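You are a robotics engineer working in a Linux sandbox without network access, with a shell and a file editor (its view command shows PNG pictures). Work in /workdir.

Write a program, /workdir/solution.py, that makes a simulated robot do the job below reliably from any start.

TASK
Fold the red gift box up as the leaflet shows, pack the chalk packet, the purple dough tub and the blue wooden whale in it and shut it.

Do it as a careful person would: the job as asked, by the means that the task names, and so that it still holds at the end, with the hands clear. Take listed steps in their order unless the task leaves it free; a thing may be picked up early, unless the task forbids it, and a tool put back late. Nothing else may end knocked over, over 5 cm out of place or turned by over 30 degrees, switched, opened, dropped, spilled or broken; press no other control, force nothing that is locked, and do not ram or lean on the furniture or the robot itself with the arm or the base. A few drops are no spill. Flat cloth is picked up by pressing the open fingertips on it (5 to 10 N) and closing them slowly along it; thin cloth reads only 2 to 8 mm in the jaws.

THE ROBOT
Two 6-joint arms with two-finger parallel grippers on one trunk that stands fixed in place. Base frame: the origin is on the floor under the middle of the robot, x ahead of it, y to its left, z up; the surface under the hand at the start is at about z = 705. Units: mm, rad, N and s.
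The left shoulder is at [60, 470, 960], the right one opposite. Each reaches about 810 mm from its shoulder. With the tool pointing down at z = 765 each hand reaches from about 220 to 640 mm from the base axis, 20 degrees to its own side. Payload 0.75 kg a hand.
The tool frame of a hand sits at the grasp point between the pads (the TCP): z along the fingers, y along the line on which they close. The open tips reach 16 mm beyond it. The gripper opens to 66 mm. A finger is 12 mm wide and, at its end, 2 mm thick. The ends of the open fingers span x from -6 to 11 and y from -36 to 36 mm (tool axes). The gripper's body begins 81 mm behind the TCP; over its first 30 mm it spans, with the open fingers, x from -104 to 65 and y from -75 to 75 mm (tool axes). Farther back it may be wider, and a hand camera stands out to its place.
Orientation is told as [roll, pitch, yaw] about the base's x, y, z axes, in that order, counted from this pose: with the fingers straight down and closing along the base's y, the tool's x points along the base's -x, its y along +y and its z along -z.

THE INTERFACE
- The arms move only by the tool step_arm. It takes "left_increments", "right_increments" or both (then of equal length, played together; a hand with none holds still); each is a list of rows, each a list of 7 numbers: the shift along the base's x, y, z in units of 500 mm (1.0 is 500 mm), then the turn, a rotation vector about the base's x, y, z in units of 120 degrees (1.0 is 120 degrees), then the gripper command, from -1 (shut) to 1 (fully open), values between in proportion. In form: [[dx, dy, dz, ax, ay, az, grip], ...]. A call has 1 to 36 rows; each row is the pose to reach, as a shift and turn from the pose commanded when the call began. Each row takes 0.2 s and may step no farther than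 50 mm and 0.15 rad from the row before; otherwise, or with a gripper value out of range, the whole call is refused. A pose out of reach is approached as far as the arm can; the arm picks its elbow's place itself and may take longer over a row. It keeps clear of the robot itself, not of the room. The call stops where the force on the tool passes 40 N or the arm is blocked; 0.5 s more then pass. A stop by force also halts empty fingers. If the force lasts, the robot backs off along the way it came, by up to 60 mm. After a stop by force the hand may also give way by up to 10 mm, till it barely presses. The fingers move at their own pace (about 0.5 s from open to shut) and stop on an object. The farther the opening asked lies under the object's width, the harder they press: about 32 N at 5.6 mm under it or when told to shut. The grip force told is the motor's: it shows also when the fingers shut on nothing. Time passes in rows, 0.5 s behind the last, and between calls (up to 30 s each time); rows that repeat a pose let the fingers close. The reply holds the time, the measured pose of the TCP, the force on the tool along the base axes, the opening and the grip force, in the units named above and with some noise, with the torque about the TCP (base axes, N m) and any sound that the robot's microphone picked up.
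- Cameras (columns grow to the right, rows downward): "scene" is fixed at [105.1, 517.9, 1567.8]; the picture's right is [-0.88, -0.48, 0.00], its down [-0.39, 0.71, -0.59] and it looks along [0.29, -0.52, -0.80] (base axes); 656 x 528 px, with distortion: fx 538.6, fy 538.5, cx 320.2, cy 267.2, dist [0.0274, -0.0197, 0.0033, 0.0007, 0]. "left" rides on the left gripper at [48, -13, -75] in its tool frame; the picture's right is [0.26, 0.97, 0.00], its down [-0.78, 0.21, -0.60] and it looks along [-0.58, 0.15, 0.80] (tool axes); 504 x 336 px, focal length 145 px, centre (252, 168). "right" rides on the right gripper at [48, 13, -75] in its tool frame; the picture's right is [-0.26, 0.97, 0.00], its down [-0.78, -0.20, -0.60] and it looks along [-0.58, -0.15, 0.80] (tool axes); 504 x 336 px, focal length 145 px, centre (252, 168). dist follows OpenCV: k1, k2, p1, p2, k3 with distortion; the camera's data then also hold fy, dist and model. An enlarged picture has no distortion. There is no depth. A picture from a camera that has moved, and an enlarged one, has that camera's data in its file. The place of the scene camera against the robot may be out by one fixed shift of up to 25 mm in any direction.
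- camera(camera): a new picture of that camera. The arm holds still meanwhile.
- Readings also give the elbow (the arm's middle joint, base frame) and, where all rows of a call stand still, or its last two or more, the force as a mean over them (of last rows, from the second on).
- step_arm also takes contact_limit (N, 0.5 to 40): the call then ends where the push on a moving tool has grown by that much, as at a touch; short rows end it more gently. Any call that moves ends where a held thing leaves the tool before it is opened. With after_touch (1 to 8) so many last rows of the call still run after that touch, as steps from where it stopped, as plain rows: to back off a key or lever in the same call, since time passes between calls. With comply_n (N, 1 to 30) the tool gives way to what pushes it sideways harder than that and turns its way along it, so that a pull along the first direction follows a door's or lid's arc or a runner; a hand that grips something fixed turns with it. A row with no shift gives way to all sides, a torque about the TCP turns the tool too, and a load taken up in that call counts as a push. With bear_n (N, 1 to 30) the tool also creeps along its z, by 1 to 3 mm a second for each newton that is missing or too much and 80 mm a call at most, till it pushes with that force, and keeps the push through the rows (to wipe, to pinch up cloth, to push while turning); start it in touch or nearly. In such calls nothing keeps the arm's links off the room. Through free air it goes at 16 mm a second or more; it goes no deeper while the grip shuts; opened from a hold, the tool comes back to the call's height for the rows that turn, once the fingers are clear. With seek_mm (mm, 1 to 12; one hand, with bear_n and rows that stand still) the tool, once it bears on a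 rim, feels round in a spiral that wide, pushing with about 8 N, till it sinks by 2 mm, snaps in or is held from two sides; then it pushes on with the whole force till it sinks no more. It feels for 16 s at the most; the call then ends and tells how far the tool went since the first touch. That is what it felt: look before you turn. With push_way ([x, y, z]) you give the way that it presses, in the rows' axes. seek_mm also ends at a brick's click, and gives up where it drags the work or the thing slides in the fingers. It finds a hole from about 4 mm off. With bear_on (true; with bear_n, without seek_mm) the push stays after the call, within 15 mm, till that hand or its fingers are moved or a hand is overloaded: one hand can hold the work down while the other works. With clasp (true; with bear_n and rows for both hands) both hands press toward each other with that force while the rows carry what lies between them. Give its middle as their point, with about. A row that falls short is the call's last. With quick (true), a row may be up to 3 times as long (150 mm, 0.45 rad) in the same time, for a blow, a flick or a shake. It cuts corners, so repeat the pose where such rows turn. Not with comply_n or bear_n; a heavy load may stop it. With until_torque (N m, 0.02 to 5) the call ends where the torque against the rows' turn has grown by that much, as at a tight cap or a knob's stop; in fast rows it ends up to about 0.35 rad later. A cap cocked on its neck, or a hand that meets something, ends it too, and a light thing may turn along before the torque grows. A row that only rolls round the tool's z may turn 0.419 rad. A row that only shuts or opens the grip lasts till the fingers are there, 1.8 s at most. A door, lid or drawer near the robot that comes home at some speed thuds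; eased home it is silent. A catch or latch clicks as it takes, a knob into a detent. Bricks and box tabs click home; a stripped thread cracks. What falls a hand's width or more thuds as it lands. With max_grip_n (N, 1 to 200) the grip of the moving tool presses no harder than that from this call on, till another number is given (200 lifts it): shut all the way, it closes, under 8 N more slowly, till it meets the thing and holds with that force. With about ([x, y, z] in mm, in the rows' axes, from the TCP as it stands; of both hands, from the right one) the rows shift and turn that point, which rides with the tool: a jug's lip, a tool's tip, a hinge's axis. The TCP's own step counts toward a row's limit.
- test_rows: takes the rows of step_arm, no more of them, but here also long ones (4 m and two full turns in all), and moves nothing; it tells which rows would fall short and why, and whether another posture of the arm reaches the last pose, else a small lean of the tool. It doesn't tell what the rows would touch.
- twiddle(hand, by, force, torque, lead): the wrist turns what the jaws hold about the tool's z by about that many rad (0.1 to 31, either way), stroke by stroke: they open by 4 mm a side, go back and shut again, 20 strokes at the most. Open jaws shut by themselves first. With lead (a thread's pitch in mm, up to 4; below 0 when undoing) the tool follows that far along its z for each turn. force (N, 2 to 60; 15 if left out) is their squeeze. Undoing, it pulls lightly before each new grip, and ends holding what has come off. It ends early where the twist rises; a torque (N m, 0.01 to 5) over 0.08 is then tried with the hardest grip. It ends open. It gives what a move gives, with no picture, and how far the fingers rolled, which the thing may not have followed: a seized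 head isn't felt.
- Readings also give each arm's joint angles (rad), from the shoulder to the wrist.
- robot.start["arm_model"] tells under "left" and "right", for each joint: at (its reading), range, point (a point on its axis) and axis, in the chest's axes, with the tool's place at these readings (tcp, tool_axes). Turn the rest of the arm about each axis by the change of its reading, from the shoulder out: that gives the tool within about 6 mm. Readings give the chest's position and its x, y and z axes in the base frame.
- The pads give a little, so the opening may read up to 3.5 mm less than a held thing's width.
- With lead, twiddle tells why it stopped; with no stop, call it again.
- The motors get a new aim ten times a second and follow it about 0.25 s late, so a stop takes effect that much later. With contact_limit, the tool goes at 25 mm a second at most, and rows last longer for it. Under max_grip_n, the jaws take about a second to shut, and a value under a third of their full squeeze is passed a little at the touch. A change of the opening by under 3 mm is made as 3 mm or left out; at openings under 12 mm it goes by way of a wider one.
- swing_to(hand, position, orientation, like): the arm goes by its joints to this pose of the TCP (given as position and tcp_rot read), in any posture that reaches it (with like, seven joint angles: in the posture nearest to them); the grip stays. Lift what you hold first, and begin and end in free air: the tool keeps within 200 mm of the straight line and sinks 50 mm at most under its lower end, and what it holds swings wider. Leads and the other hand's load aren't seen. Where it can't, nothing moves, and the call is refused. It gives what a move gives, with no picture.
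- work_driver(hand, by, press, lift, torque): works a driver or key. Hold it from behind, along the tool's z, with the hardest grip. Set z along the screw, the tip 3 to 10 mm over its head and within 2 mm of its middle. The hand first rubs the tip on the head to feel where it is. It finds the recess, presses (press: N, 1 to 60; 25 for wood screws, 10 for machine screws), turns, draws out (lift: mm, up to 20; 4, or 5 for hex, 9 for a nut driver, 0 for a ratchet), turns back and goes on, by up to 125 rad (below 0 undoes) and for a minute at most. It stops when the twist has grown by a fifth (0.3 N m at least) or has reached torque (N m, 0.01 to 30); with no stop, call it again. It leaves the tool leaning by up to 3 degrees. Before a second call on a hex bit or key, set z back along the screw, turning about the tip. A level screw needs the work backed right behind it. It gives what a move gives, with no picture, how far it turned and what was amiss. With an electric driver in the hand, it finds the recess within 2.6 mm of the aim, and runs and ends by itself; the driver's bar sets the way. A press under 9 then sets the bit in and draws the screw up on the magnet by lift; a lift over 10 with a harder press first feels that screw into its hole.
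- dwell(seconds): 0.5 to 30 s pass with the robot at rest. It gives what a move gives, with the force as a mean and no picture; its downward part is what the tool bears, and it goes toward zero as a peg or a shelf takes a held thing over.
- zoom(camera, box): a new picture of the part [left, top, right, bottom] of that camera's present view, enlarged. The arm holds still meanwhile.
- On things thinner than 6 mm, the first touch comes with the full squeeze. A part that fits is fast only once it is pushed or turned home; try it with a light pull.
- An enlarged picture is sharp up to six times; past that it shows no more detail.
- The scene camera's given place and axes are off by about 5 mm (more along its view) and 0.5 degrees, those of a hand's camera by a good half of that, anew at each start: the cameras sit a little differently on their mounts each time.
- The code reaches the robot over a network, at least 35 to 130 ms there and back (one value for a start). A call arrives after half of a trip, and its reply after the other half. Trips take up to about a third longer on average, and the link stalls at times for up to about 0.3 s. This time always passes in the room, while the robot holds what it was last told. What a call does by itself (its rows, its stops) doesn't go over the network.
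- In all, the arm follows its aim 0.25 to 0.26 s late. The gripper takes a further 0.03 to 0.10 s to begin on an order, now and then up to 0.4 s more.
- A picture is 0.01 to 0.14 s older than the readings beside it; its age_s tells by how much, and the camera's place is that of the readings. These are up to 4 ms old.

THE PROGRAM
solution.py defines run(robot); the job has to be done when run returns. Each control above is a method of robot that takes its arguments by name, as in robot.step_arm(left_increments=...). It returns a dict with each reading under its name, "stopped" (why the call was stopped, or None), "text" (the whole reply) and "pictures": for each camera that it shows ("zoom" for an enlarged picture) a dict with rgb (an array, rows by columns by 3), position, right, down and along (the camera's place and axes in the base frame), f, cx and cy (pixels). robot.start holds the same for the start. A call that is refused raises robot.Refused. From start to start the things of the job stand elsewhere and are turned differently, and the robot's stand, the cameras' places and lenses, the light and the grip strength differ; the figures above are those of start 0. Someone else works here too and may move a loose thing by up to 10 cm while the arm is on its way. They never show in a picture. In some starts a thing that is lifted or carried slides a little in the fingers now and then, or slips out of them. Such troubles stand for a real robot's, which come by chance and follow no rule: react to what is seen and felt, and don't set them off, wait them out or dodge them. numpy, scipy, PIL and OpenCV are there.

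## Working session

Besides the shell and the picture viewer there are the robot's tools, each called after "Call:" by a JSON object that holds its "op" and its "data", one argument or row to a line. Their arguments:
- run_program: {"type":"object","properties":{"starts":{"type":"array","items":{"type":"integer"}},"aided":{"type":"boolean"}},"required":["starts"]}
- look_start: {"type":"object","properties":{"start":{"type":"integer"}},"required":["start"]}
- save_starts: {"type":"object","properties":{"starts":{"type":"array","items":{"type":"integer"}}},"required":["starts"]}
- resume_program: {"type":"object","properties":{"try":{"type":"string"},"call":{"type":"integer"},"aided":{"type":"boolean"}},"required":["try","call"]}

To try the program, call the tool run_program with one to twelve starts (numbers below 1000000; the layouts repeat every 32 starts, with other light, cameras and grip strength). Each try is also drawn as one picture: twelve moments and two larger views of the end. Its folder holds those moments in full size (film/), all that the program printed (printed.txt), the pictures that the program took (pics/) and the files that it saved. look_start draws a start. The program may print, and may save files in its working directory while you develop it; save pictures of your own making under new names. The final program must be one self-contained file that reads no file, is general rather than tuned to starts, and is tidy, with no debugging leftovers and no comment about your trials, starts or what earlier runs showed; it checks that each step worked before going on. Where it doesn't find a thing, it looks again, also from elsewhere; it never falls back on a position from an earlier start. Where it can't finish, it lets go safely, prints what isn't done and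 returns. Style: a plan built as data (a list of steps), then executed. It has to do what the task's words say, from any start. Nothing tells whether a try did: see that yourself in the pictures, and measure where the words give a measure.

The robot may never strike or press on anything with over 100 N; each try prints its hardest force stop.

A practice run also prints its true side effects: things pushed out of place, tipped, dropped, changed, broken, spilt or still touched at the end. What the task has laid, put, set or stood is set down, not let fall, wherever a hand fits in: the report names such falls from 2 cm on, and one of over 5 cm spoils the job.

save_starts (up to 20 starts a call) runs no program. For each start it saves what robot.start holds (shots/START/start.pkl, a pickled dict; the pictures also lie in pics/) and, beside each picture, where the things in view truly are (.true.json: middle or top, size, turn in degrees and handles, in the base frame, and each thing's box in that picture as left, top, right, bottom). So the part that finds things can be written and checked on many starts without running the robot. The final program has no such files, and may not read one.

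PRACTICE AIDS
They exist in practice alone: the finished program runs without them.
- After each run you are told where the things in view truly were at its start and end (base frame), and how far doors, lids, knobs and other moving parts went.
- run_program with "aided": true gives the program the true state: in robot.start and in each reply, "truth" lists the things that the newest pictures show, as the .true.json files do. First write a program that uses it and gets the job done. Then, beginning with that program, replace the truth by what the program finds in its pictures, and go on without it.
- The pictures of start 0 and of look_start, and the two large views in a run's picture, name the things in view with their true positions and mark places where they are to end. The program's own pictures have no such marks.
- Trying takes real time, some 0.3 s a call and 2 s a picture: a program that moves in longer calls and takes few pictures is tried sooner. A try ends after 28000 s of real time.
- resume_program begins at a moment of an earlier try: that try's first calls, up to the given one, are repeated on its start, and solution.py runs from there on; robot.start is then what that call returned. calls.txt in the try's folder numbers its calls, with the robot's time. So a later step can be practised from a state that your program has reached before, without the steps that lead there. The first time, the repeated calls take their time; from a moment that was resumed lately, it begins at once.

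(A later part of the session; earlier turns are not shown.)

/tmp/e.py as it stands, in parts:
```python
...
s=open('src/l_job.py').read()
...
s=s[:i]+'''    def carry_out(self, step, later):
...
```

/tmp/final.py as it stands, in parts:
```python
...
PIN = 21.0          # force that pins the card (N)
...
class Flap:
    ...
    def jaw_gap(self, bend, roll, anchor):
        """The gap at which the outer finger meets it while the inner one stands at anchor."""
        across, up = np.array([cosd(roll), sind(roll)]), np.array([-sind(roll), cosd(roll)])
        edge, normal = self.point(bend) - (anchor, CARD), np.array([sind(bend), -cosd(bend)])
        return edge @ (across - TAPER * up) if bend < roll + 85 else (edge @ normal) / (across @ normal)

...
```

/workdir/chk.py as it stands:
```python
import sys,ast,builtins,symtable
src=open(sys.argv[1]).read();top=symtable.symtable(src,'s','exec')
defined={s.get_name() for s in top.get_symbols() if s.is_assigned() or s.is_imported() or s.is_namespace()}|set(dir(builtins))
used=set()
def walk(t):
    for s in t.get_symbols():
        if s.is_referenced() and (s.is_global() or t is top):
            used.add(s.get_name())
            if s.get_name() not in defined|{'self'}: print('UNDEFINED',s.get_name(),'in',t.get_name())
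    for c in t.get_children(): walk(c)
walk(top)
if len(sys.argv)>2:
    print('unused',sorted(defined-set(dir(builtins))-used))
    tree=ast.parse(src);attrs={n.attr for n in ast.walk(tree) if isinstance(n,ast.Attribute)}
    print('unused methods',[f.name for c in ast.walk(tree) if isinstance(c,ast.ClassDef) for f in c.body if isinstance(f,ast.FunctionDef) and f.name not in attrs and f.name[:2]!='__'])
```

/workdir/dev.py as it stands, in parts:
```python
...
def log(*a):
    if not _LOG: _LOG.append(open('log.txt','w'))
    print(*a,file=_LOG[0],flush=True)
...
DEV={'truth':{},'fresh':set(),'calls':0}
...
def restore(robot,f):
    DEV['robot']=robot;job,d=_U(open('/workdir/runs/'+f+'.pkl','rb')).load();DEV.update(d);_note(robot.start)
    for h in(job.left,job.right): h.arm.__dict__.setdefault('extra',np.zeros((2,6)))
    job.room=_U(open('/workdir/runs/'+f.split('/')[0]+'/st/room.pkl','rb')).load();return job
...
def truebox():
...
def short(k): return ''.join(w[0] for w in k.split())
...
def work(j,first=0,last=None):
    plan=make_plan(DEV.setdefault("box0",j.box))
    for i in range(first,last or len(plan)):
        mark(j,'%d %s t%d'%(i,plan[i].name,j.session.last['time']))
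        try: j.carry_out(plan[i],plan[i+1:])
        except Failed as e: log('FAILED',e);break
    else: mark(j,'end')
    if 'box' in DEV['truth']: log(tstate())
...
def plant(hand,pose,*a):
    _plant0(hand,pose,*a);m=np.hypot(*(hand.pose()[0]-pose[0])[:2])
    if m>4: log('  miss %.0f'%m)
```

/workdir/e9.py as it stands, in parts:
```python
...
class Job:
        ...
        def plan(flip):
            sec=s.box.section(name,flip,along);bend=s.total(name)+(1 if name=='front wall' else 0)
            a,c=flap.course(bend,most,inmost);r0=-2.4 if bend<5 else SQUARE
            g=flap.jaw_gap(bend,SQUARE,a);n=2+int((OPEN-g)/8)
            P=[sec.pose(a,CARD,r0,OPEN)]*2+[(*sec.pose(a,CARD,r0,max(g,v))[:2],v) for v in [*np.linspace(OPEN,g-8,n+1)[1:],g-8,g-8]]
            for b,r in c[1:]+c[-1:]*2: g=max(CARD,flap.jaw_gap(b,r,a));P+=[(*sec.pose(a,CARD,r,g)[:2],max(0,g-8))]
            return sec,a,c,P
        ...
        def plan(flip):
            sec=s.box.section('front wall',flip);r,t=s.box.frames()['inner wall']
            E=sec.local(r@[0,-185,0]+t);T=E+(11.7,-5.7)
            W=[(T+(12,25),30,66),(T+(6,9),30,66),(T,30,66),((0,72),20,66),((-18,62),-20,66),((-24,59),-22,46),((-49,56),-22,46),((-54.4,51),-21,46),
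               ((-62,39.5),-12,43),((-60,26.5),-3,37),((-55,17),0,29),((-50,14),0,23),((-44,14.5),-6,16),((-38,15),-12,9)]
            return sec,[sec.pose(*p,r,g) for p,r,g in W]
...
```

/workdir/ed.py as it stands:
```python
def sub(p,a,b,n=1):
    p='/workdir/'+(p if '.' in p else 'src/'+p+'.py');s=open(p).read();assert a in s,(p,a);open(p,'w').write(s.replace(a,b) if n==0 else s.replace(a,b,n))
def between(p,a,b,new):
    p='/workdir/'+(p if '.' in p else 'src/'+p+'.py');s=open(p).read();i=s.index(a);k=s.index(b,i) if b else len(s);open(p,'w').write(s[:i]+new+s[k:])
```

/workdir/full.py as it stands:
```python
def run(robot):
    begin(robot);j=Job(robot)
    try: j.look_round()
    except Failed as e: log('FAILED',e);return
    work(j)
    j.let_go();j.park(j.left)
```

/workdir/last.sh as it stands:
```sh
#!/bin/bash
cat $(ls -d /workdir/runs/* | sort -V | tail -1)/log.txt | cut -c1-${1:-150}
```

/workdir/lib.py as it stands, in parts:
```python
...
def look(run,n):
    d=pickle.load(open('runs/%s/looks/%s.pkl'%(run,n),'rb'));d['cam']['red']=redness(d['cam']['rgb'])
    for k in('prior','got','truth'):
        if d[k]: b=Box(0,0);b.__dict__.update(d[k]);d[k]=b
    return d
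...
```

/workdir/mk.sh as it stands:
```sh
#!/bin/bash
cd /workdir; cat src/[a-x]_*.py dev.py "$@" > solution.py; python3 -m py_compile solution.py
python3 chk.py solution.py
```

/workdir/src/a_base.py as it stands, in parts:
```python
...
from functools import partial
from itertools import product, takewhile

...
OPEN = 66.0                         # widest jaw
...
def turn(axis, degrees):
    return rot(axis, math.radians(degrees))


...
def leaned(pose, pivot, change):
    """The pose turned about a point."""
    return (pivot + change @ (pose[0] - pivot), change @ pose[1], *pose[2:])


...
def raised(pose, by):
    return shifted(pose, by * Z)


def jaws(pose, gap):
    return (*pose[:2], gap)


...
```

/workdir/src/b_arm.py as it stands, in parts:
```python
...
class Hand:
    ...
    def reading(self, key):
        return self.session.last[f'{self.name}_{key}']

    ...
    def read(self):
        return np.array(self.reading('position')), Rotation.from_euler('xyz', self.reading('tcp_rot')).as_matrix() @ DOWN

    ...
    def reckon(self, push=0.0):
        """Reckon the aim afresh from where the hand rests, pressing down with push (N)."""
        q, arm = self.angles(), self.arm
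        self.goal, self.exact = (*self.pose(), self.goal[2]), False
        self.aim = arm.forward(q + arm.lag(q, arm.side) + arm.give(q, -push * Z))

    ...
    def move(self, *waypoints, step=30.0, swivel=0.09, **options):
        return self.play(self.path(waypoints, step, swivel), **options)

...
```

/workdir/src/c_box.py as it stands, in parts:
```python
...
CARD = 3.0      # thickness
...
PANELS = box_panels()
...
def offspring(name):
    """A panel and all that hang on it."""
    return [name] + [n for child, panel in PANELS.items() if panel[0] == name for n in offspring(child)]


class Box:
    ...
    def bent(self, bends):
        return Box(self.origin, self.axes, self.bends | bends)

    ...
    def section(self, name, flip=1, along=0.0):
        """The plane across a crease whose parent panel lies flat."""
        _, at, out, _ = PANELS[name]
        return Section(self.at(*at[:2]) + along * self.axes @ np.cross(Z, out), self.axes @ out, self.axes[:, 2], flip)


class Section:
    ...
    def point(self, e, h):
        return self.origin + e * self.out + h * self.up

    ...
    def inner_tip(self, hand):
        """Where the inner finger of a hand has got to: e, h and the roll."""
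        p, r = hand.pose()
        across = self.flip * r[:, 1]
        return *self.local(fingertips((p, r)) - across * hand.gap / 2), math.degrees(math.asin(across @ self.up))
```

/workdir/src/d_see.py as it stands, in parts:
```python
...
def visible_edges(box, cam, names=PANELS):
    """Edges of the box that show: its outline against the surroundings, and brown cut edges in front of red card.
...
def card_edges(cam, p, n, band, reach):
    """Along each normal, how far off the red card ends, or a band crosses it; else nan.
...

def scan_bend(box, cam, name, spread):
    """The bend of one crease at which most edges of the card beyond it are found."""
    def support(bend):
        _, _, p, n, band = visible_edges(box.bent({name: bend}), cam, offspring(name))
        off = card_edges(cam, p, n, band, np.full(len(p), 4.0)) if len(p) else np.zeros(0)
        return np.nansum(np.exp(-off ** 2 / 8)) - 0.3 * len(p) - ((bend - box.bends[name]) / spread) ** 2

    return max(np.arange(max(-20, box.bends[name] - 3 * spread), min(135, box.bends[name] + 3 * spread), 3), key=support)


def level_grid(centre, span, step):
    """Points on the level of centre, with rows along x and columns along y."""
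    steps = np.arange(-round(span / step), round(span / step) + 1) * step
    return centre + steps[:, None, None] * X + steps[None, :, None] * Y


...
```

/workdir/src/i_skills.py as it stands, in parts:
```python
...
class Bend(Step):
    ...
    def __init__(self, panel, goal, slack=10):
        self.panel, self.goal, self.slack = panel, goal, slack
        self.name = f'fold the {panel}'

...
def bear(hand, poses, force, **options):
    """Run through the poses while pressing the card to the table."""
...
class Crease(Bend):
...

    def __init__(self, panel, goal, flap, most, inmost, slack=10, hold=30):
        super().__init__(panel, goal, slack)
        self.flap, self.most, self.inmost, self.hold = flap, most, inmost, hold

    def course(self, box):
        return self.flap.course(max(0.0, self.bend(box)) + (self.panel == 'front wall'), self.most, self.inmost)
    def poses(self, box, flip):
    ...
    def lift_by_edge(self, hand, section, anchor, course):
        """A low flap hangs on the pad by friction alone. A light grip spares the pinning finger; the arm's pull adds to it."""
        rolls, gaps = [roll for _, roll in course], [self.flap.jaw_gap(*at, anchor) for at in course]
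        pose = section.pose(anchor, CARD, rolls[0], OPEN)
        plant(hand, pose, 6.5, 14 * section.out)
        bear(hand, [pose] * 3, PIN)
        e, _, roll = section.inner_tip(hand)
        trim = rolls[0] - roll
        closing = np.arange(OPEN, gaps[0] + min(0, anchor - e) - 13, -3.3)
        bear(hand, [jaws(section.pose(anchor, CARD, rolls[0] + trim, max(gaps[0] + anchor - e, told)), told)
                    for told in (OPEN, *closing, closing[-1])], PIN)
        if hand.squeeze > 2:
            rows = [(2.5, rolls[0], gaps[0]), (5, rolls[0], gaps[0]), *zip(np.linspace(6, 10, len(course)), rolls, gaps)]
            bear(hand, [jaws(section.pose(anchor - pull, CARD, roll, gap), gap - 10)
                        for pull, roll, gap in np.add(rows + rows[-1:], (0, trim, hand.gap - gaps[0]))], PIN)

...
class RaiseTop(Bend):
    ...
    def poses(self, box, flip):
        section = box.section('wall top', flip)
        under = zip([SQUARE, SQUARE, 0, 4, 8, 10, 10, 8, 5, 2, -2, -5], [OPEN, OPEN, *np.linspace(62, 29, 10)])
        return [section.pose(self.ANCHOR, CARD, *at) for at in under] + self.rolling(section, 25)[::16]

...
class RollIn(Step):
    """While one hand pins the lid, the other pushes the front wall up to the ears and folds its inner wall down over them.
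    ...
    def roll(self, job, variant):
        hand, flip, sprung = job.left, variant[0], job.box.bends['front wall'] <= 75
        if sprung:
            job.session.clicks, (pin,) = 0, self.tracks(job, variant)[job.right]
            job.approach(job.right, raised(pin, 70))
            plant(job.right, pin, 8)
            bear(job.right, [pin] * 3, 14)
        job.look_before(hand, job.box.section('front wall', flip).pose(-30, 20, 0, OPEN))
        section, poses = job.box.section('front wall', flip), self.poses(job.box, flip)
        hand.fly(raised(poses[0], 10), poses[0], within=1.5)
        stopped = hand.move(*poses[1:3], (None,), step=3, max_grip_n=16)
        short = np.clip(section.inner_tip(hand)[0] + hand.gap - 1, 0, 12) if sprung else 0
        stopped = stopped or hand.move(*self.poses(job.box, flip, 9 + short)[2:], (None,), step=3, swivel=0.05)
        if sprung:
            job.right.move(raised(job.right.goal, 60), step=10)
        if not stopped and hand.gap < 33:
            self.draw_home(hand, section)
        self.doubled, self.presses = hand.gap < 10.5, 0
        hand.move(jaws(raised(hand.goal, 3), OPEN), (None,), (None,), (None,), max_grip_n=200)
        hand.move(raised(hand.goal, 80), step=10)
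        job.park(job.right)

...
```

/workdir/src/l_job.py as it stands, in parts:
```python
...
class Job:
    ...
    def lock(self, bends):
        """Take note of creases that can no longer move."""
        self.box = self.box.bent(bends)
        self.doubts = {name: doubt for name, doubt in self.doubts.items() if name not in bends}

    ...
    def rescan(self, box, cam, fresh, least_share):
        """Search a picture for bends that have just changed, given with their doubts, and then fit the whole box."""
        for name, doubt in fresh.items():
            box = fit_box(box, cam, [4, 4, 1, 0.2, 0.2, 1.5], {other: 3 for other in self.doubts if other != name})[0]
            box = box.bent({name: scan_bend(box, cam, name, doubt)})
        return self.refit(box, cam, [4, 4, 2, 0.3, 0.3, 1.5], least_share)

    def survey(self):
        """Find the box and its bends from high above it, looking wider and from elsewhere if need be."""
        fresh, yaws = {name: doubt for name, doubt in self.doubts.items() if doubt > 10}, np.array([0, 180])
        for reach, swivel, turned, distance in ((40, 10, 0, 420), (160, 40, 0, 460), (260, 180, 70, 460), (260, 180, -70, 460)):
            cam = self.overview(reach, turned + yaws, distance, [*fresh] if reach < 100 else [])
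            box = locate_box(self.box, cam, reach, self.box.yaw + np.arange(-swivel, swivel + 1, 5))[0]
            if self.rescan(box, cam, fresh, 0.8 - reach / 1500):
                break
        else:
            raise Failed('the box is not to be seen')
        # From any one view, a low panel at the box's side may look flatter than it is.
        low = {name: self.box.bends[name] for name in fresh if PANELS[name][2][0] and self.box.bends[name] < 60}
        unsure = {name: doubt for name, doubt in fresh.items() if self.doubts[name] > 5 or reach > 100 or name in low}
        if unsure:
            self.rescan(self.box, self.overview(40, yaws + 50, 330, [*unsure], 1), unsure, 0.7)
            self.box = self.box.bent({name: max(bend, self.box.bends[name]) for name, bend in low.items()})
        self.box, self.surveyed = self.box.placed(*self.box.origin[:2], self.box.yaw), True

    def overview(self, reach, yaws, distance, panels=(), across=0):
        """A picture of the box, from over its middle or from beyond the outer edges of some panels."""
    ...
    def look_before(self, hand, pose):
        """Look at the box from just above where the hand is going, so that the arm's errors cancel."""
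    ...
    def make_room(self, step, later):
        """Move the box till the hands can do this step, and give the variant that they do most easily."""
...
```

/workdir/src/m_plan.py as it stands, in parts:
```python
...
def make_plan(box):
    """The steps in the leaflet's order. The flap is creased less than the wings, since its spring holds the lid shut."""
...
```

```bash
cd /workdir; ./last.sh
```

```text
 move [ 387.  200. -179.] [ 347.  320. -179.] 7
  l 578 0.99  385,200/-179 [5 4 1] wt=85/90 iw=95/89 
  S 592 0.99  345,319/-178 [5 4 0] wt=85/90 iw=95/89 
 try 1 ease 1.1 0.0 69.0
  l 595 1.00  347,319/-178 [7 4 1] 
told -2.4 r -2.43 e -17.3 hin 3.76 hout 1.00 tq 0.72 [-4.  3. 24.]
told -3.5 r -3.16 e -18.1 hin 4.61 hout 0.99 tq 0.76 [-3.  2. 20.]
told -5.0 r -4.58 e -17.6 hin 6.37 hout 1.16 tq 0.79 [-6.  4. 24.]
told -7.0 r -6.74 e -17.4 hin 9.18 hout 1.53 tq 0.75 [-5.  5. 23.]
told -5.0 r -4.86 e -17.1 hin 6.78 hout 1.29 tq 0.56 [-4.  4. 21.]
told -3.5 r -3.39 e -17.5 hin 5.10 hout 1.26 tq 0.55 [-5.  4. 21.]
told -2.4 r -2.42 e -17.6 hin 4.05 hout 1.30 tq 0.62 [-3.  4. 20.]
told -1.0 r -1.30 e -17.4 hin 3.74 hout 2.25 tq -0.87 [-1.  1. 22.]
told 1.0 r 0.97 e -17.4 hin 3.70 hout 4.82 tq -0.85 [-1.  2. 21.]
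told 3.0 r 2.84 e -17.4 hin 3.66 hout 6.92 tq -0.86 [-1.  2. 22.]
told 1.0 r 0.97 e -17.6 hin 3.70 hout 4.82 tq -0.65 [-1.  1. 22.]
told -1.0 r -0.90 e -17.5 hin 3.56 hout 2.53 tq -0.64 [-2.  1. 21.]
told -2.4 r -2.09 e -17.4 hin 3.62 hout 1.22 tq 0.30 [-3.  2. 21.]
```

```bash
cd /workdir; cat > x_lift.py <<'E'
def lift_test(j,s,v,grip,p0,p1,top=21,pin=PIN):
    hand=j.left;j.box=j.box.bent({s.panel:0});j.lock({s.panel:0})
    j.look_before(hand,s.poses(j.box,v)[0]);section,(anchor,course)=j.box.section(s.panel,v),s.course(j.box)
    course=[c for c in course if c[0]<=top]
    rolls, gaps = [roll for _, roll in course], [s.flap.jaw_gap(*at, anchor) for at in course]
    pose = section.pose(anchor, CARD, rolls[0], OPEN)
    plant(hand, pose, grip, 14 * section.out)
    bear(hand, [pose] * 3, pin)
    e, _, roll = section.inner_tip(hand)
    trim = rolls[0] - roll
    closing = np.arange(OPEN, gaps[0] + min(0, anchor - e) - 13, -3.3)
    bear(hand, [jaws(section.pose(anchor, CARD, rolls[0] + trim, max(gaps[0] + anchor - e, told)), told) for told in (OPEN, *closing, closing[-1])], pin)
    g0,e0,f0,sq=hand.gap,section.inner_tip(hand)[0],np.array(hand.reading('ft_force'))@section.out,hand.squeeze;b0=truebox().origin
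    tq=np.array(hand.reading('wrist_torque'))@np.cross(section.out,Z)
    rows = [(p0*.4, rolls[0], gaps[0]), (p0*.8, rolls[0], gaps[0]), *zip(np.linspace(p0, p1, len(course)), rolls, gaps)]
    bear(hand, [jaws(section.pose(anchor - pull, CARD, roll, gap), gap - 10) for pull, roll, gap in np.add(rows + rows[-1:], (0, trim, hand.gap - gaps[0]))], pin)
    log('T g%.1f p%d pin%d: e%.1f gap %.1f sq %.1f tq %.1f -> bend %.0f de %.1f gap %.1f sq %.1f F %.0f->%.0f box %.1f'%(grip,p0,pin,e0-anchor,g0,sq,tq,DEV['truth'][s.panel]['now'],section.inner_tip(hand)[0]-e0,hand.gap,hand.squeeze,f0,np.array(hand.reading('ft_force'))@section.out,(truebox().origin-b0)@section.out))
    hand.move(jaws(hand.pose(),OPEN),(None,),(None,));hand.move(raised(section.pose(anchor,CARD,0,OPEN),70))
E
cat > r.py <<'E'
def run(robot):
    j=restore(robot,'130_start18/st/575');plan=make_plan(DEV['box0']);s=plan[12]
    v=j.make_room(s,plan[13:])
    for a in((6.5,6,7),(6.5,10,11),(8,6,7),(9.5,3,4),(9.5,6,7),(11,0,0),(11,4,5),(13,0,0),(13,4,5),(6.5,6,7)):
        lift_test(j,s,v,*a)
E
./mk.sh x_lift.py r.py
```

```text
(no output)
```

Call:
{"op": "resume_program", "data": {
  "try": "130_start18",
  "call": 575,
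  "aided": true
}}

```text
start 18: the program ran to its end; ended at 1494 s after 136 calls; force stops 0; side effects: none; picture: runs/133_start18/film.png
truly, at the start (base frame, mm): red gift box middle [308.0, 161.0, 706.0], turned -148.0 degrees; chalk packet middle [402.0, -308.0, 720.0], turned -103.0 degrees; red gift box inside top [309.0, 159.0, 708.0], turned -148.0 degrees; purple dough tub middle [317.0, -291.0, 725.0], turned -108.0 degrees; blue wooden whale middle [242.0, -250.0, 720.0], turned -116.0 degrees; red gift box back wall middle [361.0, 74.0, 706.0], turned to -0.0 degrees (shut 90.0, open 0.0); tray of presents middle [320.0, -281.0, 712.0], turned -108.0 degrees; red gift box right back ear middle [261.0, 13.0, 706.0], turned to 0.0 degrees (shut 90.0, open 0.0); red gift box lid middle [412.0, -9.0, 706.0], turned to 0.0 degrees (shut 90.0, open 0.0); red gift box left back ear middle [461.0, 136.0, 706.0], turned to 0.0 degrees (shut 90.0, open 0.0); red gift box right side middle [208.0, 100.0, 706.0], turned to 0.0 degrees (shut 90.0, open 0.0); red gift box right lid wing middle [323.0, -67.0, 706.0], turned to 0.0 degrees (shut 90.0, open 0.0); red gift box left side middle [408.0, 222.0, 706.0], turned to 0.0 degrees (shut 90.0, open 0.0); red gift box left lid wing middle [505.0, 44.0, 706.0], turned to 0.0 degrees (shut 90.0, open 0.0); red gift box front wall middle [254.0, 248.0, 706.0], turned to -0.0 degrees (shut 90.0, open 0.0); red gift box lid flap middle [461.0, -88.0, 706.0], turned to 0.0 degrees (shut 90.0, open 0.0)
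truly, at the end (base frame, mm): red gift box middle [345.0, 304.0, 707.0], turned 179.0 degrees; chalk packet middle [402.0, -308.0, 720.0], turned -103.0 degrees; red gift box inside top [345.0, 302.0, 708.0], turned 179.0 degrees; purple dough tub middle [317.0, -291.0, 725.0], turned -108.0 degrees; blue wooden whale middle [242.0, -250.0, 720.0], turned -116.0 degrees; red gift box left lid wing middle [447.0, 100.0, 711.0], turned to 13.9 degrees (shut 90.0, open 0.0); red gift box lid middle [341.0, 105.0, 706.0], turned to 0.0 degrees (shut 90.0, open 0.0); red gift box left back ear middle [408.0, 221.0, 732.0], turned to 72.0 degrees (shut 90.0, open 0.0); red gift box lid flap middle [339.0, 13.0, 707.0], turned to 0.4 degrees (shut 90.0, open 0.0); red gift box back wall middle [343.0, 202.0, 707.0], turned to -0.1 degrees (shut 90.0, open 0.0); red gift box left side middle [437.0, 302.0, 732.0], turned to 89.2 degrees (shut 90.0, open 0.0); red gift box right back ear middle [279.0, 226.0, 732.0], turned to 76.8 degrees (shut 90.0, open 0.0); red gift box right lid wing middle [234.0, 104.0, 707.0], turned to 0.4 degrees (shut 90.0, open 0.0); blue stacking ring middle [535.0, -120.0, 714.0], turned -90.0 degrees; green stacking ring middle [615.0, -65.0, 714.0], turned -90.0 degrees; gift box leaflet middle [643.0, 246.0, 838.0], turned -89.0 degrees
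truly, parts that move: red gift box back wall turns from 90 (shut) to 0 (open) degrees: -0 at the start, -0.4 to -0 on the way, -0.1 at the end; red gift box right back ear turns from 90 (shut) to 0 (open) degrees: 0 at the start, 0 to 77 on the way, 76.8 at the end; red gift box lid turns from 90 (shut) to 0 (open) degrees: 0 at the start, 0 to 0.1 on the way, 0 at the end; red gift box left back ear turns from 90 (shut) to 0 (open) degrees: 0 at the start, 0 to 72.1 on the way, 72 at the end; red gift box right side turns from 90 (shut) to 0 (open) degrees: 0 at the start, 0 to 89.3 on the way, 89.3 at the end; red gift box right lid wing turns from 90 (shut) to 0 (open) degrees: 0 at the start, 0 to 0.5 on the way, 0.4 at the end; red gift box left side turns from 90 (shut) to 0 (open) degrees: 0 at the start, 0 to 89.3 on the way, 89.2 at the end; red gift box left lid wing turns from 90 (shut) to 0 (open) degrees: 0 at the start, 0 to 35 on the way, 13.9 at the end
```

```bash
cd /workdir; ./last.sh | grep ^T
```

```text
T g6.5 p6 pin21: e3.6 gap 59.8 sq 8.2 tq -0.6 -> bend 0 de 0.1 gap 51.2 sq 0.0 F -4->-1 box 0.0
T g6.5 p10 pin21: e1.8 gap 61.1 sq 5.2 tq -0.7 -> bend 1 de -0.1 gap 49.4 sq 0.1 F -2->-0 box -0.0
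T g8.0 p6 pin21: e2.4 gap 59.5 sq 7.6 tq -0.7 -> bend 22 de 0.1 gap 58.2 sq 8.2 F 1->4 box -0.1
T g9.5 p3 pin21: e1.6 gap 60.6 sq 7.0 tq -0.7 -> bend 26 de 0.0 gap 59.0 sq 5.5 F -2->0 box 0.0
T g9.5 p6 pin21: e2.1 gap 60.5 sq 8.0 tq -0.7 -> bend 29 de -0.1 gap 58.6 sq 6.0 F -1->4 box 0.0
T g11.0 p0 pin21: e2.9 gap 59.2 sq 9.1 tq -0.5 -> bend 30 de 0.2 gap 57.3 sq 9.1 F -1->-4 box 0.3
T g11.0 p4 pin21: e1.9 gap 59.4 sq 8.2 tq -0.6 -> bend 32 de -0.2 gap 57.3 sq 8.5 F -2->-2 box -0.0
T g13.0 p0 pin21: e5.1 gap 56.3 sq 11.0 tq -0.6 -> bend 30 de 6.7 gap 46.9 sq 6.0 F -1->2 box -0.7
T g13.0 p4 pin21: e2.4 gap 58.6 sq 11.5 tq -0.7 -> bend 33 de 4.5 gap 51.0 sq 7.0 F -2->5 box -2.0
T g6.5 p6 pin21: e1.1 gap 59.5 sq 4.9 tq -0.6 -> bend 35 de -0.1 gap 57.0 sq 4.4 F -0->2 box 0.0
```

```bash
cd /workdir; for s in 8 13 34 18; do echo "## $s"; awk '/== mark [0-9]* 11 /,0' runs/130_start$s/log.txt | grep -v '^ *[Sl] ' | head -17 | cut -c1-150; done
```

```text
## 8
== mark 457 11 roll the front wall over the ears and click it home t1003
 move [482. 373.  -1.] [422. 373. 164.] 12
 try (1, 255, 50) ease 0.6
  miss 6
  489 st tips [-21.  32.] in -54.1 30.4 r2 gap 66.1 sq 0 F [ 2.  2. -1.] fw=82 wt=34 iw=38 lfe=88 rfe=88 @425,369,707 t0 
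  490 st tips [-29.  37.] in -61.9 36.9 r1 gap 66.1 sq 1 F [ 4.  6. -1.] fw=91 wt=34 iw=38 lfe=95 rfe=95 @425,369,708 t1 
  491 st tips [-14.  24.] in -36.2 20.7 r10 gap 45.6 sq 14 F [-3.  2.  5.] fw=88 wt=42 iw=85 lfe=89 rfe=89 @425,368,706 t0 
  492 st tips [-12.  17.] in -31.6 14.2 r8 gap 40.0 sq 13 F [-2.  0.  2.] fw=88 wt=41 iw=96 lfe=89 rfe=89 @426,368,706 t0 
  493 st tips [-12.  17.] in -28.3 14.3 r8 gap 33.9 sq 11 F [-1.  0.  1.] fw=89 wt=42 iw=104 lfe=89 rfe=89 @426,366,710 t2 
  494 st tips [-12.  19.] in -44.7 14.1 r8 gap 65.5 sq 0 F [ 3.  0. -2.] fw=58 wt=40 iw=56 lfe=83 rfe=84 @422,355,706 t0 
 told 2 0.93 fw=53 iw=56 lbe=76 lfe=82 ls=83 rbe=74 rfe=83 rs=84 wt=40 @422,354,706 y164 t0
 move [423. 352. 164.] [423. 372. 164.] 2
 try (1, 255, 50) ease 0.7
  miss 6
  534 st tips [-28.  35.] in -61.3 34.4 r1 gap 66.1 sq 0 F [ 2.  3. -1.] fw=88 wt=39 iw=55 lfe=91 rfe=90 @424,370,707 t1 
  535 st tips [-31.  36.] in -64.3 36.2 r0 gap 66.1 sq 0 F [ 4.  5. -1.] fw=91 wt=37 iw=55 lfe=95 rfe=95 @424,370,708 t1 
  536 st tips [-13.  30.] in -29.8 27.6 r10 gap 34.2 sq 14 F [-9.  2. 18.] fw=91 wt=34 iw=104 lfe=92 rfe=92 @425,369,706 t0 
## 13
== mark 526 11 roll the front wall over the ears and click it home t1149
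 move [518. 472. 150.] [498. 352. 165.] 7
 move [500. 354. 165.] [480. 354. 165.] 2
 try (1, 255, 50) ease 0.6
  miss 8
  569 st tips [-22.  37.] in -54.9 35.5 r2 gap 66.0 sq 0 F [ 3.  1. -2.] fw=82 wt=31 iw=43 lfe=88 rfe=88 @472,351,707 t0 
  570 st tips [-29.  39.] in -62.4 39.0 r1 gap 66.0 sq 0 F [ 4.  3. -1.] fw=90 wt=31 iw=43 lfe=93 rfe=92 @472,351,707 t1 
  571 st tips [-14.  25.] in -35.3 20.9 r10 gap 43.2 sq 15 F [-2.  2.  2.] fw=88 wt=38 iw=98 lfe=89 rfe=89 @471,350,707 t0 
  572 st tips [-10.  16.] in -25.5 14.3 r8 gap 30.4 sq 12 F [-2.  1.  1.] fw=89 wt=45 iw=107 lfe=90 rfe=90 @471,350,709 t2 
  573 st tips [-11.  16.] in -24.5 14.5 r8 gap 27.6 sq 4 F [-2.  0.  0.] fw=89 wt=49 iw=108 lfe=90 rfe=90 @471,349,710 t2 
  574 st tips [-11.  16.] in -15.8 15.7 r8 gap 10.1 sq 3 F [-1.  0.  0.] fw=90 wt=59 iw=119 lfe=90 rfe=90 @469,341,714 t3 
  575 st tips [-7. 20.] in -11.4 19.7 r8 gap 8.5 sq 20 F [ 0. -0.  1.] fw=90 wt=60 iw=120 lfe=90 rfe=90 @471,344,716 t4 
  576 st tips [-6. 23.] in -10.1 22.2 r8 gap 8.5 sq 21 F [ 0. -0.  0.] fw=90 wt=60 iw=120 lfe=90 rfe=90 @471,345,718 t5 
  577 st tips [-5. 26.] in -9.3 25.2 r8 gap 8.5 sq 21 F [ 2. -1. -1.] fw=90 wt=60 iw=120 lfe=90 rfe=90 @473,346,720 t5 
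  578 st tips [-4. 23.] in -7.9 23.3 r0 gap 8.3 sq 21 F [-3. -0. -1.] fw=90 wt=60 iw=120 lfe=90 rfe=90 @471,347,726 t1 
  579 st tips [-4. 22.] in -8.5 22.7 r-4 gap 8.3 sq 21 F [-2.  0.  0.] fw=90 wt=60 iw=120 lfe=90 rfe=90 @470,347,729 t5 
  580 st tips [-6.  3.] in -10.7 3.8 r-4 gap 8.6 sq 22 F [-8.  1. 26.] fw=90 wt=61 iw=118 lfe=90 rfe=90 @463,347,708 t2 
## 34
== mark 445 11 roll the front wall over the ears and click it home t1049
 move [469. 418. 149.] [489. 338. 149.] 5
 try (1, 255, 50) ease 0.4
  miss 6
  470 st tips [-26.  33.] in -58.9 32.6 r1 gap 65.9 sq 0 F [ 3.  0. -2.] fw=87 wt=34 iw=40 lfe=89 rfe=89 @494,336,707 t0 
  471 st tips [-30.  37.] in -63.0 37.1 r0 gap 65.9 sq 0 F [ 5.  4. -1.] fw=91 wt=34 iw=40 lfe=94 rfe=92 @493,337,708 t1 
  472 st tips [-15.  20.] in -35.5 17.2 r9 gap 42.2 sq 14 F [-4.  2.  2.] fw=86 wt=41 iw=97 lfe=89 rfe=89 @491,333,707 t0 
  call 473 step_arm row 3 the held thing left the tool; C=M 
  473 st tips [-11.  16.] in -24.0 14.0 r8 gap 25.5 sq 3 F [ 2.  1. -1.] fw=88 wt=60 iw=100 lfe=90 rfe=90 @492,333,712 t3 STOP
  call 474 step_arm row 1 the held thing left the tool; C=M 
  474 st tips [-11.  16.] in -24.1 13.9 r8 gap 25.5 sq 2 F [ 1. -0.  0.] fw=88 wt=60 iw=100 lfe=90 rfe=90 @492,333,712 t3 STOP
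  475 st tips [-11.  16.] in -24.0 13.8 r8 gap 25.5 sq 2 F [ 1. -1. -1.] fw=88 wt=60 iw=100 lfe=90 rfe=90 @492,333,712 t3 
  call 476 step_arm row 3 the held thing left the tool; C=M 
  476 st tips [-7. 21.] in -11.7 20.8 r8 gap 9.2 sq 7 F [-0.  0. -2.] fw=90 wt=69 iw=111 lfe=90 rfe=90 @494,328,716 t5 STOP
  477 st tips [-7. 22.] in -11.2 21.3 r8 gap 8.5 sq 24 F [0. 1. 0.] fw=90 wt=69 iw=111 lfe=90 rfe=90 @494,329,716 t5 
  478 st tips [-4. 26.] in -8.4 25.5 r8 gap 8.1 sq 24 F [ 1.  0. -2.] fw=90 wt=68 iw=112 lfe=90 rfe=90 @495,331,719 t6 
  479 st tips [-4. 26.] in -7.5 25.9 r8 gap 8.1 sq 24 F [ 2. -1. -2.] fw=90 wt=68 iw=112 lfe=90 rfe=90 @496,332,719 t6 
## 18
== mark 535 11 roll the front wall over the ears and click it home t1110
 try (1, 210, 30) ease 1.7
  miss 4
  547 st tips [-35.  35.] in -67.6 34.2 r1 gap 65.9 sq 2 F [ 0.  3. -0.] fw=90 wt=44 iw=42 lfe=92 rfe=96 @377,200,707 t0 
  548 st tips [-18.  29.] in -33.3 26.4 r9 gap 31.8 sq 13 F [-5.  2. 18.] fw=91 wt=41 iw=104 lfe=92 rfe=92 @378,199,706 t0 
  call 549 step_arm row 3 the held thing left the tool; C=M 
  549 st tips [-14.  18.] in -27.0 15.9 r8 gap 26.9 sq 2 F [-1.  1.  1.] fw=89 wt=69 iw=91 lfe=90 rfe=90 @378,199,706 t0 STOP
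  550 st tips [-14.  18.] in -26.8 15.9 r8 gap 26.9 sq 1 F [ 0. -0. -0.] fw=89 wt=72 iw=89 lfe=90 rfe=90 @378,199,706 t0 
  call 551 step_arm row 4 the held thing left the tool; C=M 
  551 st tips [-13.  23.] in -18.4 21.8 r8 gap 11.7 sq 4 F [ 2. -2.  1.] fw=90 wt=70 iw=109 lfe=90 rfe=90 @381,194,707 t0 STOP
  552 st tips [-12.  26.] in -16.6 25.7 r7 gap 9.0 sq 28 F [ 2. -2. -0.] fw=90 wt=71 iw=109 lfe=90 rfe=90 @381,194,708 t1 
  553 st tips [-9. 28.] in -13.3 27.5 r7 gap 8.8 sq 28 F [ 2. -1. -1.] fw=90 wt=71 iw=109 lfe=90 rfe=90 @381,198,709 t2 
  554 st tips [-8. 30.] in -12.4 29.6 r7 gap 8.6 sq 27 F [ 1. -1. -2.] fw=90 wt=71 iw=109 lfe=90 rfe=90 @381,199,710 t3 
  555 st tips [-5. 28.] in -8.7 27.8 r-0 gap 8.3 sq 26 F [ 2. -2. -3.] fw=90 wt=70 iw=110 lfe=90 rfe=90 @380,201,712 t0 
  556 st tips [-5. 27.] in -9.4 27.4 r-4 gap 8.6 sq 14 F [ 2. -2. -2.] fw=90 wt=70 iw=110 lfe=90 rfe=90 @381,200,716 t4 
  call 557 step_arm None ['heard: click, click']
  557 st tips [-6.  5.] in -10.0 5.0 r-4 gap 8.8 sq 15 F [-5.  5. 31.] fw=90 wt=81 iw=99 lfe=90 rfe=90 @378,201,708 t1 
```

```bash
cd /workdir; for s in 8 13 34 100 20 60 5; do echo "## $s"; awk '/== mark [0-9]* 11 /,/== mark [0-9]* 12 /' runs/130_start$s/log.txt | grep -E 'r-[345] gap +[0-9]\.|click' | head -5 | sed 's/st tips \[[^]]*\]//; s/lfe.*@/@/' | cut -c1-150; done;  awk '/== mark [0-9]* 11 /,0' runs/130_start8/log.txt | grep -v '^ *[Sl] ' | sed -n '18,30p' | cut -c1-150
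```

```text
## 8
== mark 457 11 roll the front wall over the ears and click it home t1003
  545  in -5.3 26.5 r-4 gap 8.4 sq 13 F [-2. -1.  0.] fw=90 wt=62 iw=117 @424,369,720 t3 
  546  in -8.7 2.1 r-5 gap 9.0 sq 13 F [-10.   1.  30.] fw=90 wt=66 iw=114 @419,369,707 t0 
  581  in -7.1 29.9 r-4 gap 8.4 sq 16 F [-2.  0.  1.] fw=90 wt=62 iw=118 @421,368,722 t4 
  582  in -9.8 2.7 r-4 gap 9.0 sq 11 F [-8.  0. 30.] fw=90 wt=66 iw=114 @415,368,707 t1 
## 13
== mark 526 11 roll the front wall over the ears and click it home t1149
  579  in -8.5 22.7 r-4 gap 8.3 sq 21 F [-2.  0.  0.] fw=90 wt=60 iw=120 @470,347,729 t5 
  580  in -10.7 3.8 r-4 gap 8.6 sq 22 F [-8.  1. 26.] fw=90 wt=61 iw=118 @463,347,708 t2 
  614  in -6.6 30.7 r-4 gap 8.5 sq 14 F [-4.  0.  1.] fw=90 wt=60 iw=120 @471,351,723 t4 
  615  in -8.9 3.8 r-4 gap 8.8 sq 12 F [-7.  0. 30.] fw=90 wt=62 iw=118 @465,351,707 t0 
## 34
== mark 445 11 roll the front wall over the ears and click it home t1049
  481  in -5.6 31.1 r-4 gap 8.1 sq 24 F [-3. -0.  1.] fw=90 wt=66 iw=114 @498,332,737 t4 
  482  in -7.8 3.4 r-4 gap 8.5 sq 24 F [-11.   2.  27.] fw=90 wt=71 iw=109 @492,333,710 t3 
  563  in -6.3 31.3 r-3 gap 8.5 sq 14 F [-3.  1. -1.] fw=90 wt=60 iw=119 @488,331,722 t3 
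  564  in -11.2 1.1 r-4 gap 8.9 sq 11 F [-11.   0.  30.] fw=90 wt=68 iw=112 @482,330,707 t1 
## 100
== mark 471 11 roll the front wall over the ears and click it home t1007
  515  in -2.5 33.3 r-3 gap 8.4 sq 14 F [-3.  1.  1.] fw=90 wt=69 iw=111 @508,245,734 t3 
  516  in -8.0 3.3 r-4 gap 8.9 sq 15 F [-7.  2. 23.] fw=90 wt=78 iw=103 @498,247,708 t1 
  call 549 step_arm None ['heard: click, click']
## 20
== mark 461 11 roll the front wall over the ears and click it home t1037
  499  in -6.9 28.2 r-4 gap 8.6 sq 15 F [-0.  0.  1.] fw=90 wt=68 iw=112 @366,313,730 t4 
  500  in -8.0 2.8 r-4 gap 8.6 sq 14 F [-8.  2. 28.] fw=90 wt=73 iw=107 @357,314,708 t1 
  call 516 step_arm None ['heard: click, click']
## 60
== mark 543 11 roll the front wall over the ears and click it home t1181
  597  in -12.3 26.2 r-5 gap 8.5 sq 15 F [-2. -0.  1.] fw=90 wt=68 iw=112 @341,418,720 t5 
  call 598 step_arm None ['heard: click, click']
  598  in -11.5 3.6 r-4 gap 8.9 sq 11 F [-7. -2. 29.] fw=90 wt=81 iw=99 @336,421,707 t1 
## 5
== mark 373 11 roll the front wall over the ears and click it home t788
  425  in -7.3 29.3 r-4 gap 8.2 sq 23 F [ 2. -2. -2.] fw=90 wt=64 iw=116 @419,138,712 t4 
  call 426 step_arm None ['heard: click, click']
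  426  in -8.8 2.5 r-4 gap 8.8 sq 15 F [-5.  4. 32.] fw=90 wt=82 iw=98 @417,139,707 t1 
  537 st tips [-10.  22.] in -23.7 20.3 r8 gap 28.3 sq 6 F [-4.  2. 13.] fw=90 wt=45 iw=108 lfe=91 rfe=91 @425,369,706 t0 
  call 538 step_arm row 4 the held thing left the tool; C=M 
  538 st tips [-10.  18.] in -23.4 16.6 r8 gap 26.3 sq 2 F [0. 0. 1.] fw=89 wt=59 iw=100 lfe=90 rfe=90 @425,367,706 t0 STOP
  539 st tips [-10.  18.] in -23.4 16.6 r8 gap 26.3 sq 2 F [-0.  0. -0.] fw=89 wt=59 iw=100 lfe=90 rfe=90 @425,367,707 t0 
  540 st tips [-8. 18.] in -13.0 17.2 r8 gap 10.1 sq 5 F [ 1. -0.  0.] fw=90 wt=67 iw=113 lfe=90 rfe=90 @421,363,707 t0 
  541 st tips [-6. 21.] in -11.0 20.8 r8 gap 9.5 sq 10 F [ 1. -0. -1.] fw=90 wt=67 iw=113 lfe=90 rfe=90 @422,365,709 t2 
  542 st tips [-3. 25.] in -7.3 24.3 r8 gap 9.0 sq 21 F [-0. -0. -2.] fw=90 wt=66 iw=114 lfe=90 rfe=90 @423,369,711 t3 
  543 st tips [-3. 26.] in -7.0 25.6 r8 gap 8.7 sq 20 F [ 2. -0. -0.] fw=90 wt=66 iw=114 lfe=90 rfe=90 @424,369,712 t4 
  544 st tips [-2. 27.] in -5.8 26.8 r0 gap 8.4 sq 20 F [-2.  0. -0.] fw=90 wt=62 iw=117 lfe=90 rfe=90 @423,370,716 t0 
  545 st tips [-1. 26.] in -5.3 26.5 r-4 gap 8.4 sq 13 F [-2. -1.  0.] fw=90 wt=62 iw=117 lfe=90 rfe=90 @424,369,720 t3 
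  546 st tips [-4.  2.] in -8.7 2.1 r-5 gap 9.0 sq 13 F [-10.   1.  30.] fw=90 wt=66 iw=114 lfe=90 rfe=90 @419,369,707 t0 
  547 st tips [-5.  4.] in -38.0 5.8 r-4 gap 65.8 sq 0 F [ 0.  1. -2.] fw=53 wt=40 iw=69 lfe=82 rfe=83 @420,370,706 t0 
 told 2 0.91 iw=69 lbe=76 lfe=82 ls=83 rbe=74 rfe=83 rs=84 wt=40 @419,369,707 y165 t0
```

```bash
cd /workdir; cat > t.py <<'E'
from ed import *
sub('i_skills','''    def __init__(self, panel, goal, flap, most, inmost, slack=10, hold=30):
        super().__init__(panel, goal, slack)
        self.flap, self.most, self.inmost, self.hold = flap, most, inmost, hold
''','''    def __init__(self, panel, goal, flap, most, inmost, slack=10, hold=30):
        super().__init__(panel, goal, slack)
        self.flap, self.most, self.inmost, self.hold = flap, most, inmost, hold
        self.grips = cycle((9, 10.5, 8))
''')
sub('i_skills','''"""A low flap hangs on the pad by friction alone. A light grip spares the pinning finger; the arm's pull adds to it."""''','''"""A low flap hangs on the pad by friction alone. Too light a grip drops it, and too hard a one drags the pinning finger."""''')
sub('i_skills','plant(hand, pose, 6.5, 14 * section.out)','plant(hand, pose, next(self.grips), 14 * section.out)')
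sub('i_skills','np.linspace(6, 10, len(course))','np.linspace(5, 8, len(course))')
sub('i_skills','[(2.5, rolls[0], gaps[0]), (5, rolls[0], gaps[0]),','[(2, rolls[0], gaps[0]), (4, rolls[0], gaps[0]),')
sub('a_base','from itertools import product, takewhile','from itertools import cycle, product, takewhile')
between('d_see','def scan_bend(','def level_grid(','''def scan_bend(views, name, guess, spread):
    """The bend of one crease at which most edges of the card beyond it are found, in pictures with the box fitted to each."""
    def support(bend):
        total = -((bend - guess) / spread) ** 2
        for box, cam in views:
            _, _, p, n, band = visible_edges(box.bent({name: bend}), cam, offspring(name))
            off = card_edges(cam, p, n, band, np.full(len(p), 4.0)) if len(p) else np.zeros(0)
            total += np.nansum(np.exp(-off ** 2 / 8)) - 0.3 * len(p)
        return total

    return max(np.arange(max(-20, guess - 3 * spread), min(135, guess + 3 * spread), 3), key=support)


''')
E
cat ed.py; python3 t.py; grep -n "def level_grid" -B4 src/d_see.py | head; grep -n scan_bend src/*.py; sed -n '/^def lookout/,/^def /p' src/*.py
```

```text
def sub(p,a,b,n=1):
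    p='/workdir/'+(p if '.' in p else 'src/'+p+'.py');s=open(p).read();assert a in s,(p,a);open(p,'w').write(s.replace(a,b) if n==0 else s.replace(a,b,n))
def between(p,a,b,new):
    p='/workdir/'+(p if '.' in p else 'src/'+p+'.py');s=open(p).read();i=s.index(a);k=s.index(b,i) if b else len(s);open(p,'w').write(s[:i]+new+s[k:])
196-
197-    return max(np.arange(max(-20, guess - 3 * spread), min(135, guess + 3 * spread), 3), key=support)
198-
199-
200:def level_grid(centre, span, step):
src/d_see.py:187:def scan_bend(views, name, guess, spread):
src/l_job.py:68:            box = box.bent({name: scan_bend(box, cam, name, doubt)})
def lookout(hand, room, point, yaws, distance, slants=()):
    """A pose from which the hand camera sees a point past the fingers, with its rows along y turned by one of the yaws.

    It leans by one of the slants (heading, lean) if it can, and else as little as it must."""
    arm, lens = hand.arm, hand.lens
    tcp, axes = arm.forward(lens['angles'])
    eye = (lens['position'] - tcp + distance * unit(lens['along'] - 0.53 * lens['down'])) @ axes
    twist, home = 90 - heading(lens['right'] @ axes), heading(arm.shoulder - point)
    for slant in [*slants, *((home, lean) for lean in range(0, 70, 5))]:
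        poses = [(point - r @ eye, r) for r in (tool(yaw - twist, *slant) for yaw in yaws)]
        best = max(poses, key=lambda pose: arm.margin([pose]))
        if arm.margin([best]) > 0.2 and is_clear(room, best):
            return best
    raise Failed('a place to look at is out of reach')


def calibration_poses(arm, point):
```

```bash
cd /workdir; cat > t.py <<'E'
from ed import *
sub('l_job','scan_bend(box, cam, name, doubt)','scan_bend([(box, cam)], name, box.bends[name], doubt)')
between('l_job','        # From any one view','        self.box, self.surveyed =','''        # One view leaves two bends open for a low panel at the box's side.
        low = [name for name in fresh if PANELS[name][2][0] and self.box.bends[name] < 60]
        unsure = {name: doubt for name, doubt in fresh.items() if self.doubts[name] > 5 or reach > 100 or name in low}
        if unsure:
            first, cam = (self.box, cam), self.overview(40, yaws + 50, 330, [*unsure], 1)
            self.rescan(self.box, cam, unsure, 0.7)
            self.box = self.box.bent({name: scan_bend([first, (self.box, cam)], name, 30, 14) for name in low})
''')
E
python3 t.py; ./mk.sh full.py; cat > t.py <<'E'
exec(open('lib.py').read())
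import glob,os
out=[]
for run in sorted(glob.glob('runs/130_*')+glob.glob('runs/117_*')):
    run=run[5:];fs=sorted(int(f[-7:-4]) for f in glob.glob('runs/%s/looks/[0-9]*.pkl'%run));cnt=0
    for n in fs:
        if n+3 not in fs: continue
        a,b=look(run,'%03d'%n),look(run,'%03d'%(n+3))
        if a['kind']!='S' or b['kind']!='S': continue
        for name,d in a['doubts'].items():
            if d>10 and PANELS[name][2][0] and a['got'].bends[name]<60 and name in a['fresh']:
                t=a['truth'].bends[name]
                if t<1.5 and 'wing' in name:
                    cnt+=1
                    if cnt>2: continue
                out.append('%s %d/%d>%d(%d)'%(short(name),a['got'].bends[name],b['got'].bends[name],scan_bend([(a['got'],a['cam']),(b['got'],b['cam'])],name,30,14),t))
print('; '.join(out))
E
python3 t.py
```

```text
ls 13/10>12(11); ls 26/21>24(25); ls 53/52>54(57); rs 23/24>24(28); llw 29/30>30(33); rlw 23/30>27(32); rs 25/25>48(25); rs 25/25>39(25); rs 25/25>39(25); ls 0/0>0(0); ls 2/1>3(3); ls 26/23>24(28); rs 20/23>21(26); ls 27/21>21(25); ls 35/36>36(39); rs 23/25>24(27); llw 22/27>27(32); rlw 26/25>27(30); ls 15/13>15(12); ls 26/20>21(25); ls 51/53>51(54); rs 24/24>24(27); ls 0/-1>0(0); ls 13/5>9(12); ls 11/4>6(9); ls 11/4>9(9); ls 11/4>9(9); ls 25/14>15(22); ls 24/15>15(22); ls 22/15>15(23); ls 31/38>36(41); ls 8/1>6(6); ls 26/27>27(29); ls 23/19>18(21); ls 35/34>36(39); rs 25/26>27(27); llw 26/25>24(27); llw 42/45>45(48); rlw 32/32>30(36); rs 1/0>3(0); rs 5/6>6(4); rs 26/27>27(29); ls 24/24>24(27); rlw 30/31>30(34); llw 44/13>3(0); llw 46/0>0(0); ls 1/1>3(1); ls 2/1>3(1); ls 13/10>12(11); ls 29/28>30(33); rs 27/26>27(29); ls 11/4>12(10); ls 27/28>30(33); rs 24/26>24(28); llw 44/13>6(0); llw 48/13>3(0); rs 1/3>3(0); rs 35/26>27(27); ls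 22/22>24(25); rlw 28/27>27(31); llw 39/11>9(0); llw 43/13>6(0); ls 18/11>12(16); ls 27/28>30(31); rs 23/24>24(27); ls 24/20>21(26); rs 25/25>27(27); llw 44/1>3(0); llw 46/0>3(0); ls 1/-1>9(7); ls 29/26>27(32); rs 0/-1>0(1); rs 21/22>24(26); rs 50/50>51(53); llw 48/15>3(0); llw 47/16>3(0); rs 23/23>24(25); rs 48/53>51(53); ls 23/24>24(26)
```

```bash
cd /workdir; cat > t.py <<'E'
from ed import *
between('l_job','        # One view leaves','        self.box, self.surveyed =','''        # One view leaves two bends open for a low panel at the box's side, and tends to make it look flat.
        low = {name: self.box.bends[name] for name in fresh if PANELS[name][2][0] and self.box.bends[name] < 60}
        unsure = {name: doubt for name, doubt in fresh.items() if self.doubts[name] > 5 or reach > 100 or name in low}
        if unsure:
            first, cam = (self.box, cam), self.overview(40, yaws + 50, 330, [*unsure], 1)
            self.rescan(self.box, cam, unsure, 0.7)
            for name, bend in low.items():
                both = bend, self.box.bends[name]
                self.box = self.box.bent({name: max(both) if np.ptp(both) < 16 else scan_bend([first, (self.box, cam)], name, 30, 14)})
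''')
E
python3 t.py; cat > r.py <<'E'
def exp(s,hand,section):
    _dh(s,hand,section)
    def st(): T=DEV['truth'];return 'wt %.0f iw %.0f sq %.0f gap %.1f h %.0f z %d'%(T['wall top']['now'],T['inner wall']['now'],hand.squeeze,hand.gap,section.inner_tip(hand)[1],T['box']['centre'][2])
    log('X first',st())
    for roll,grip,side in((-4,13,0),(4,13,0),(-12,13,0),(12,13,0),(-4,10,0),(-4,16,0),(-4,13,8),(-4,13,-8),(-20,13,0)):
        e=section.inner_tip(hand)[0]+hand.gap/2
        hand.move(jaws(section.pose(e,6,0,14,0),14),(None,),(None,),max_grip_n=200)
        hand.move(jaws(section.pose(e,30,0,14,0),14),(None,),step=4)
        P=lambda de,h:jaws(leaned(section.pose(e+de,h,0,9,0),section.point(e+de,45),turn(np.cross(section.out,Z),roll)),0)
        hand.move(P(0,30),(None,),(None,),(None,),(None,),(None,),max_grip_n=grip,swivel=0.05)
        a=st();hand.move(P(side,30),(None,));bear(hand,[hand.goal]*8,27);hand.reckon(27)
        log('X',roll,grip,side,a,'->',st(),np.round(hand.reading('ft_force')),s_.session.clicks)
        if s_.session.clicks: break
    raise SystemExit
_dh=RollIn.draw_home;RollIn.draw_home=exp
def run(robot):
    global s_
    s_=j=restore(robot,'130_start8/st/457');plan=make_plan(DEV['box0'])
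    try: work(j,11,12)
    except SystemExit: pass
E
sed -i 's/if not stopped and hand.gap < 33:/if not stopped and hand.gap < 42:/' src/i_skills.py; ./mk.sh r.py
```

```text
UNDEFINED s_ in exp
```

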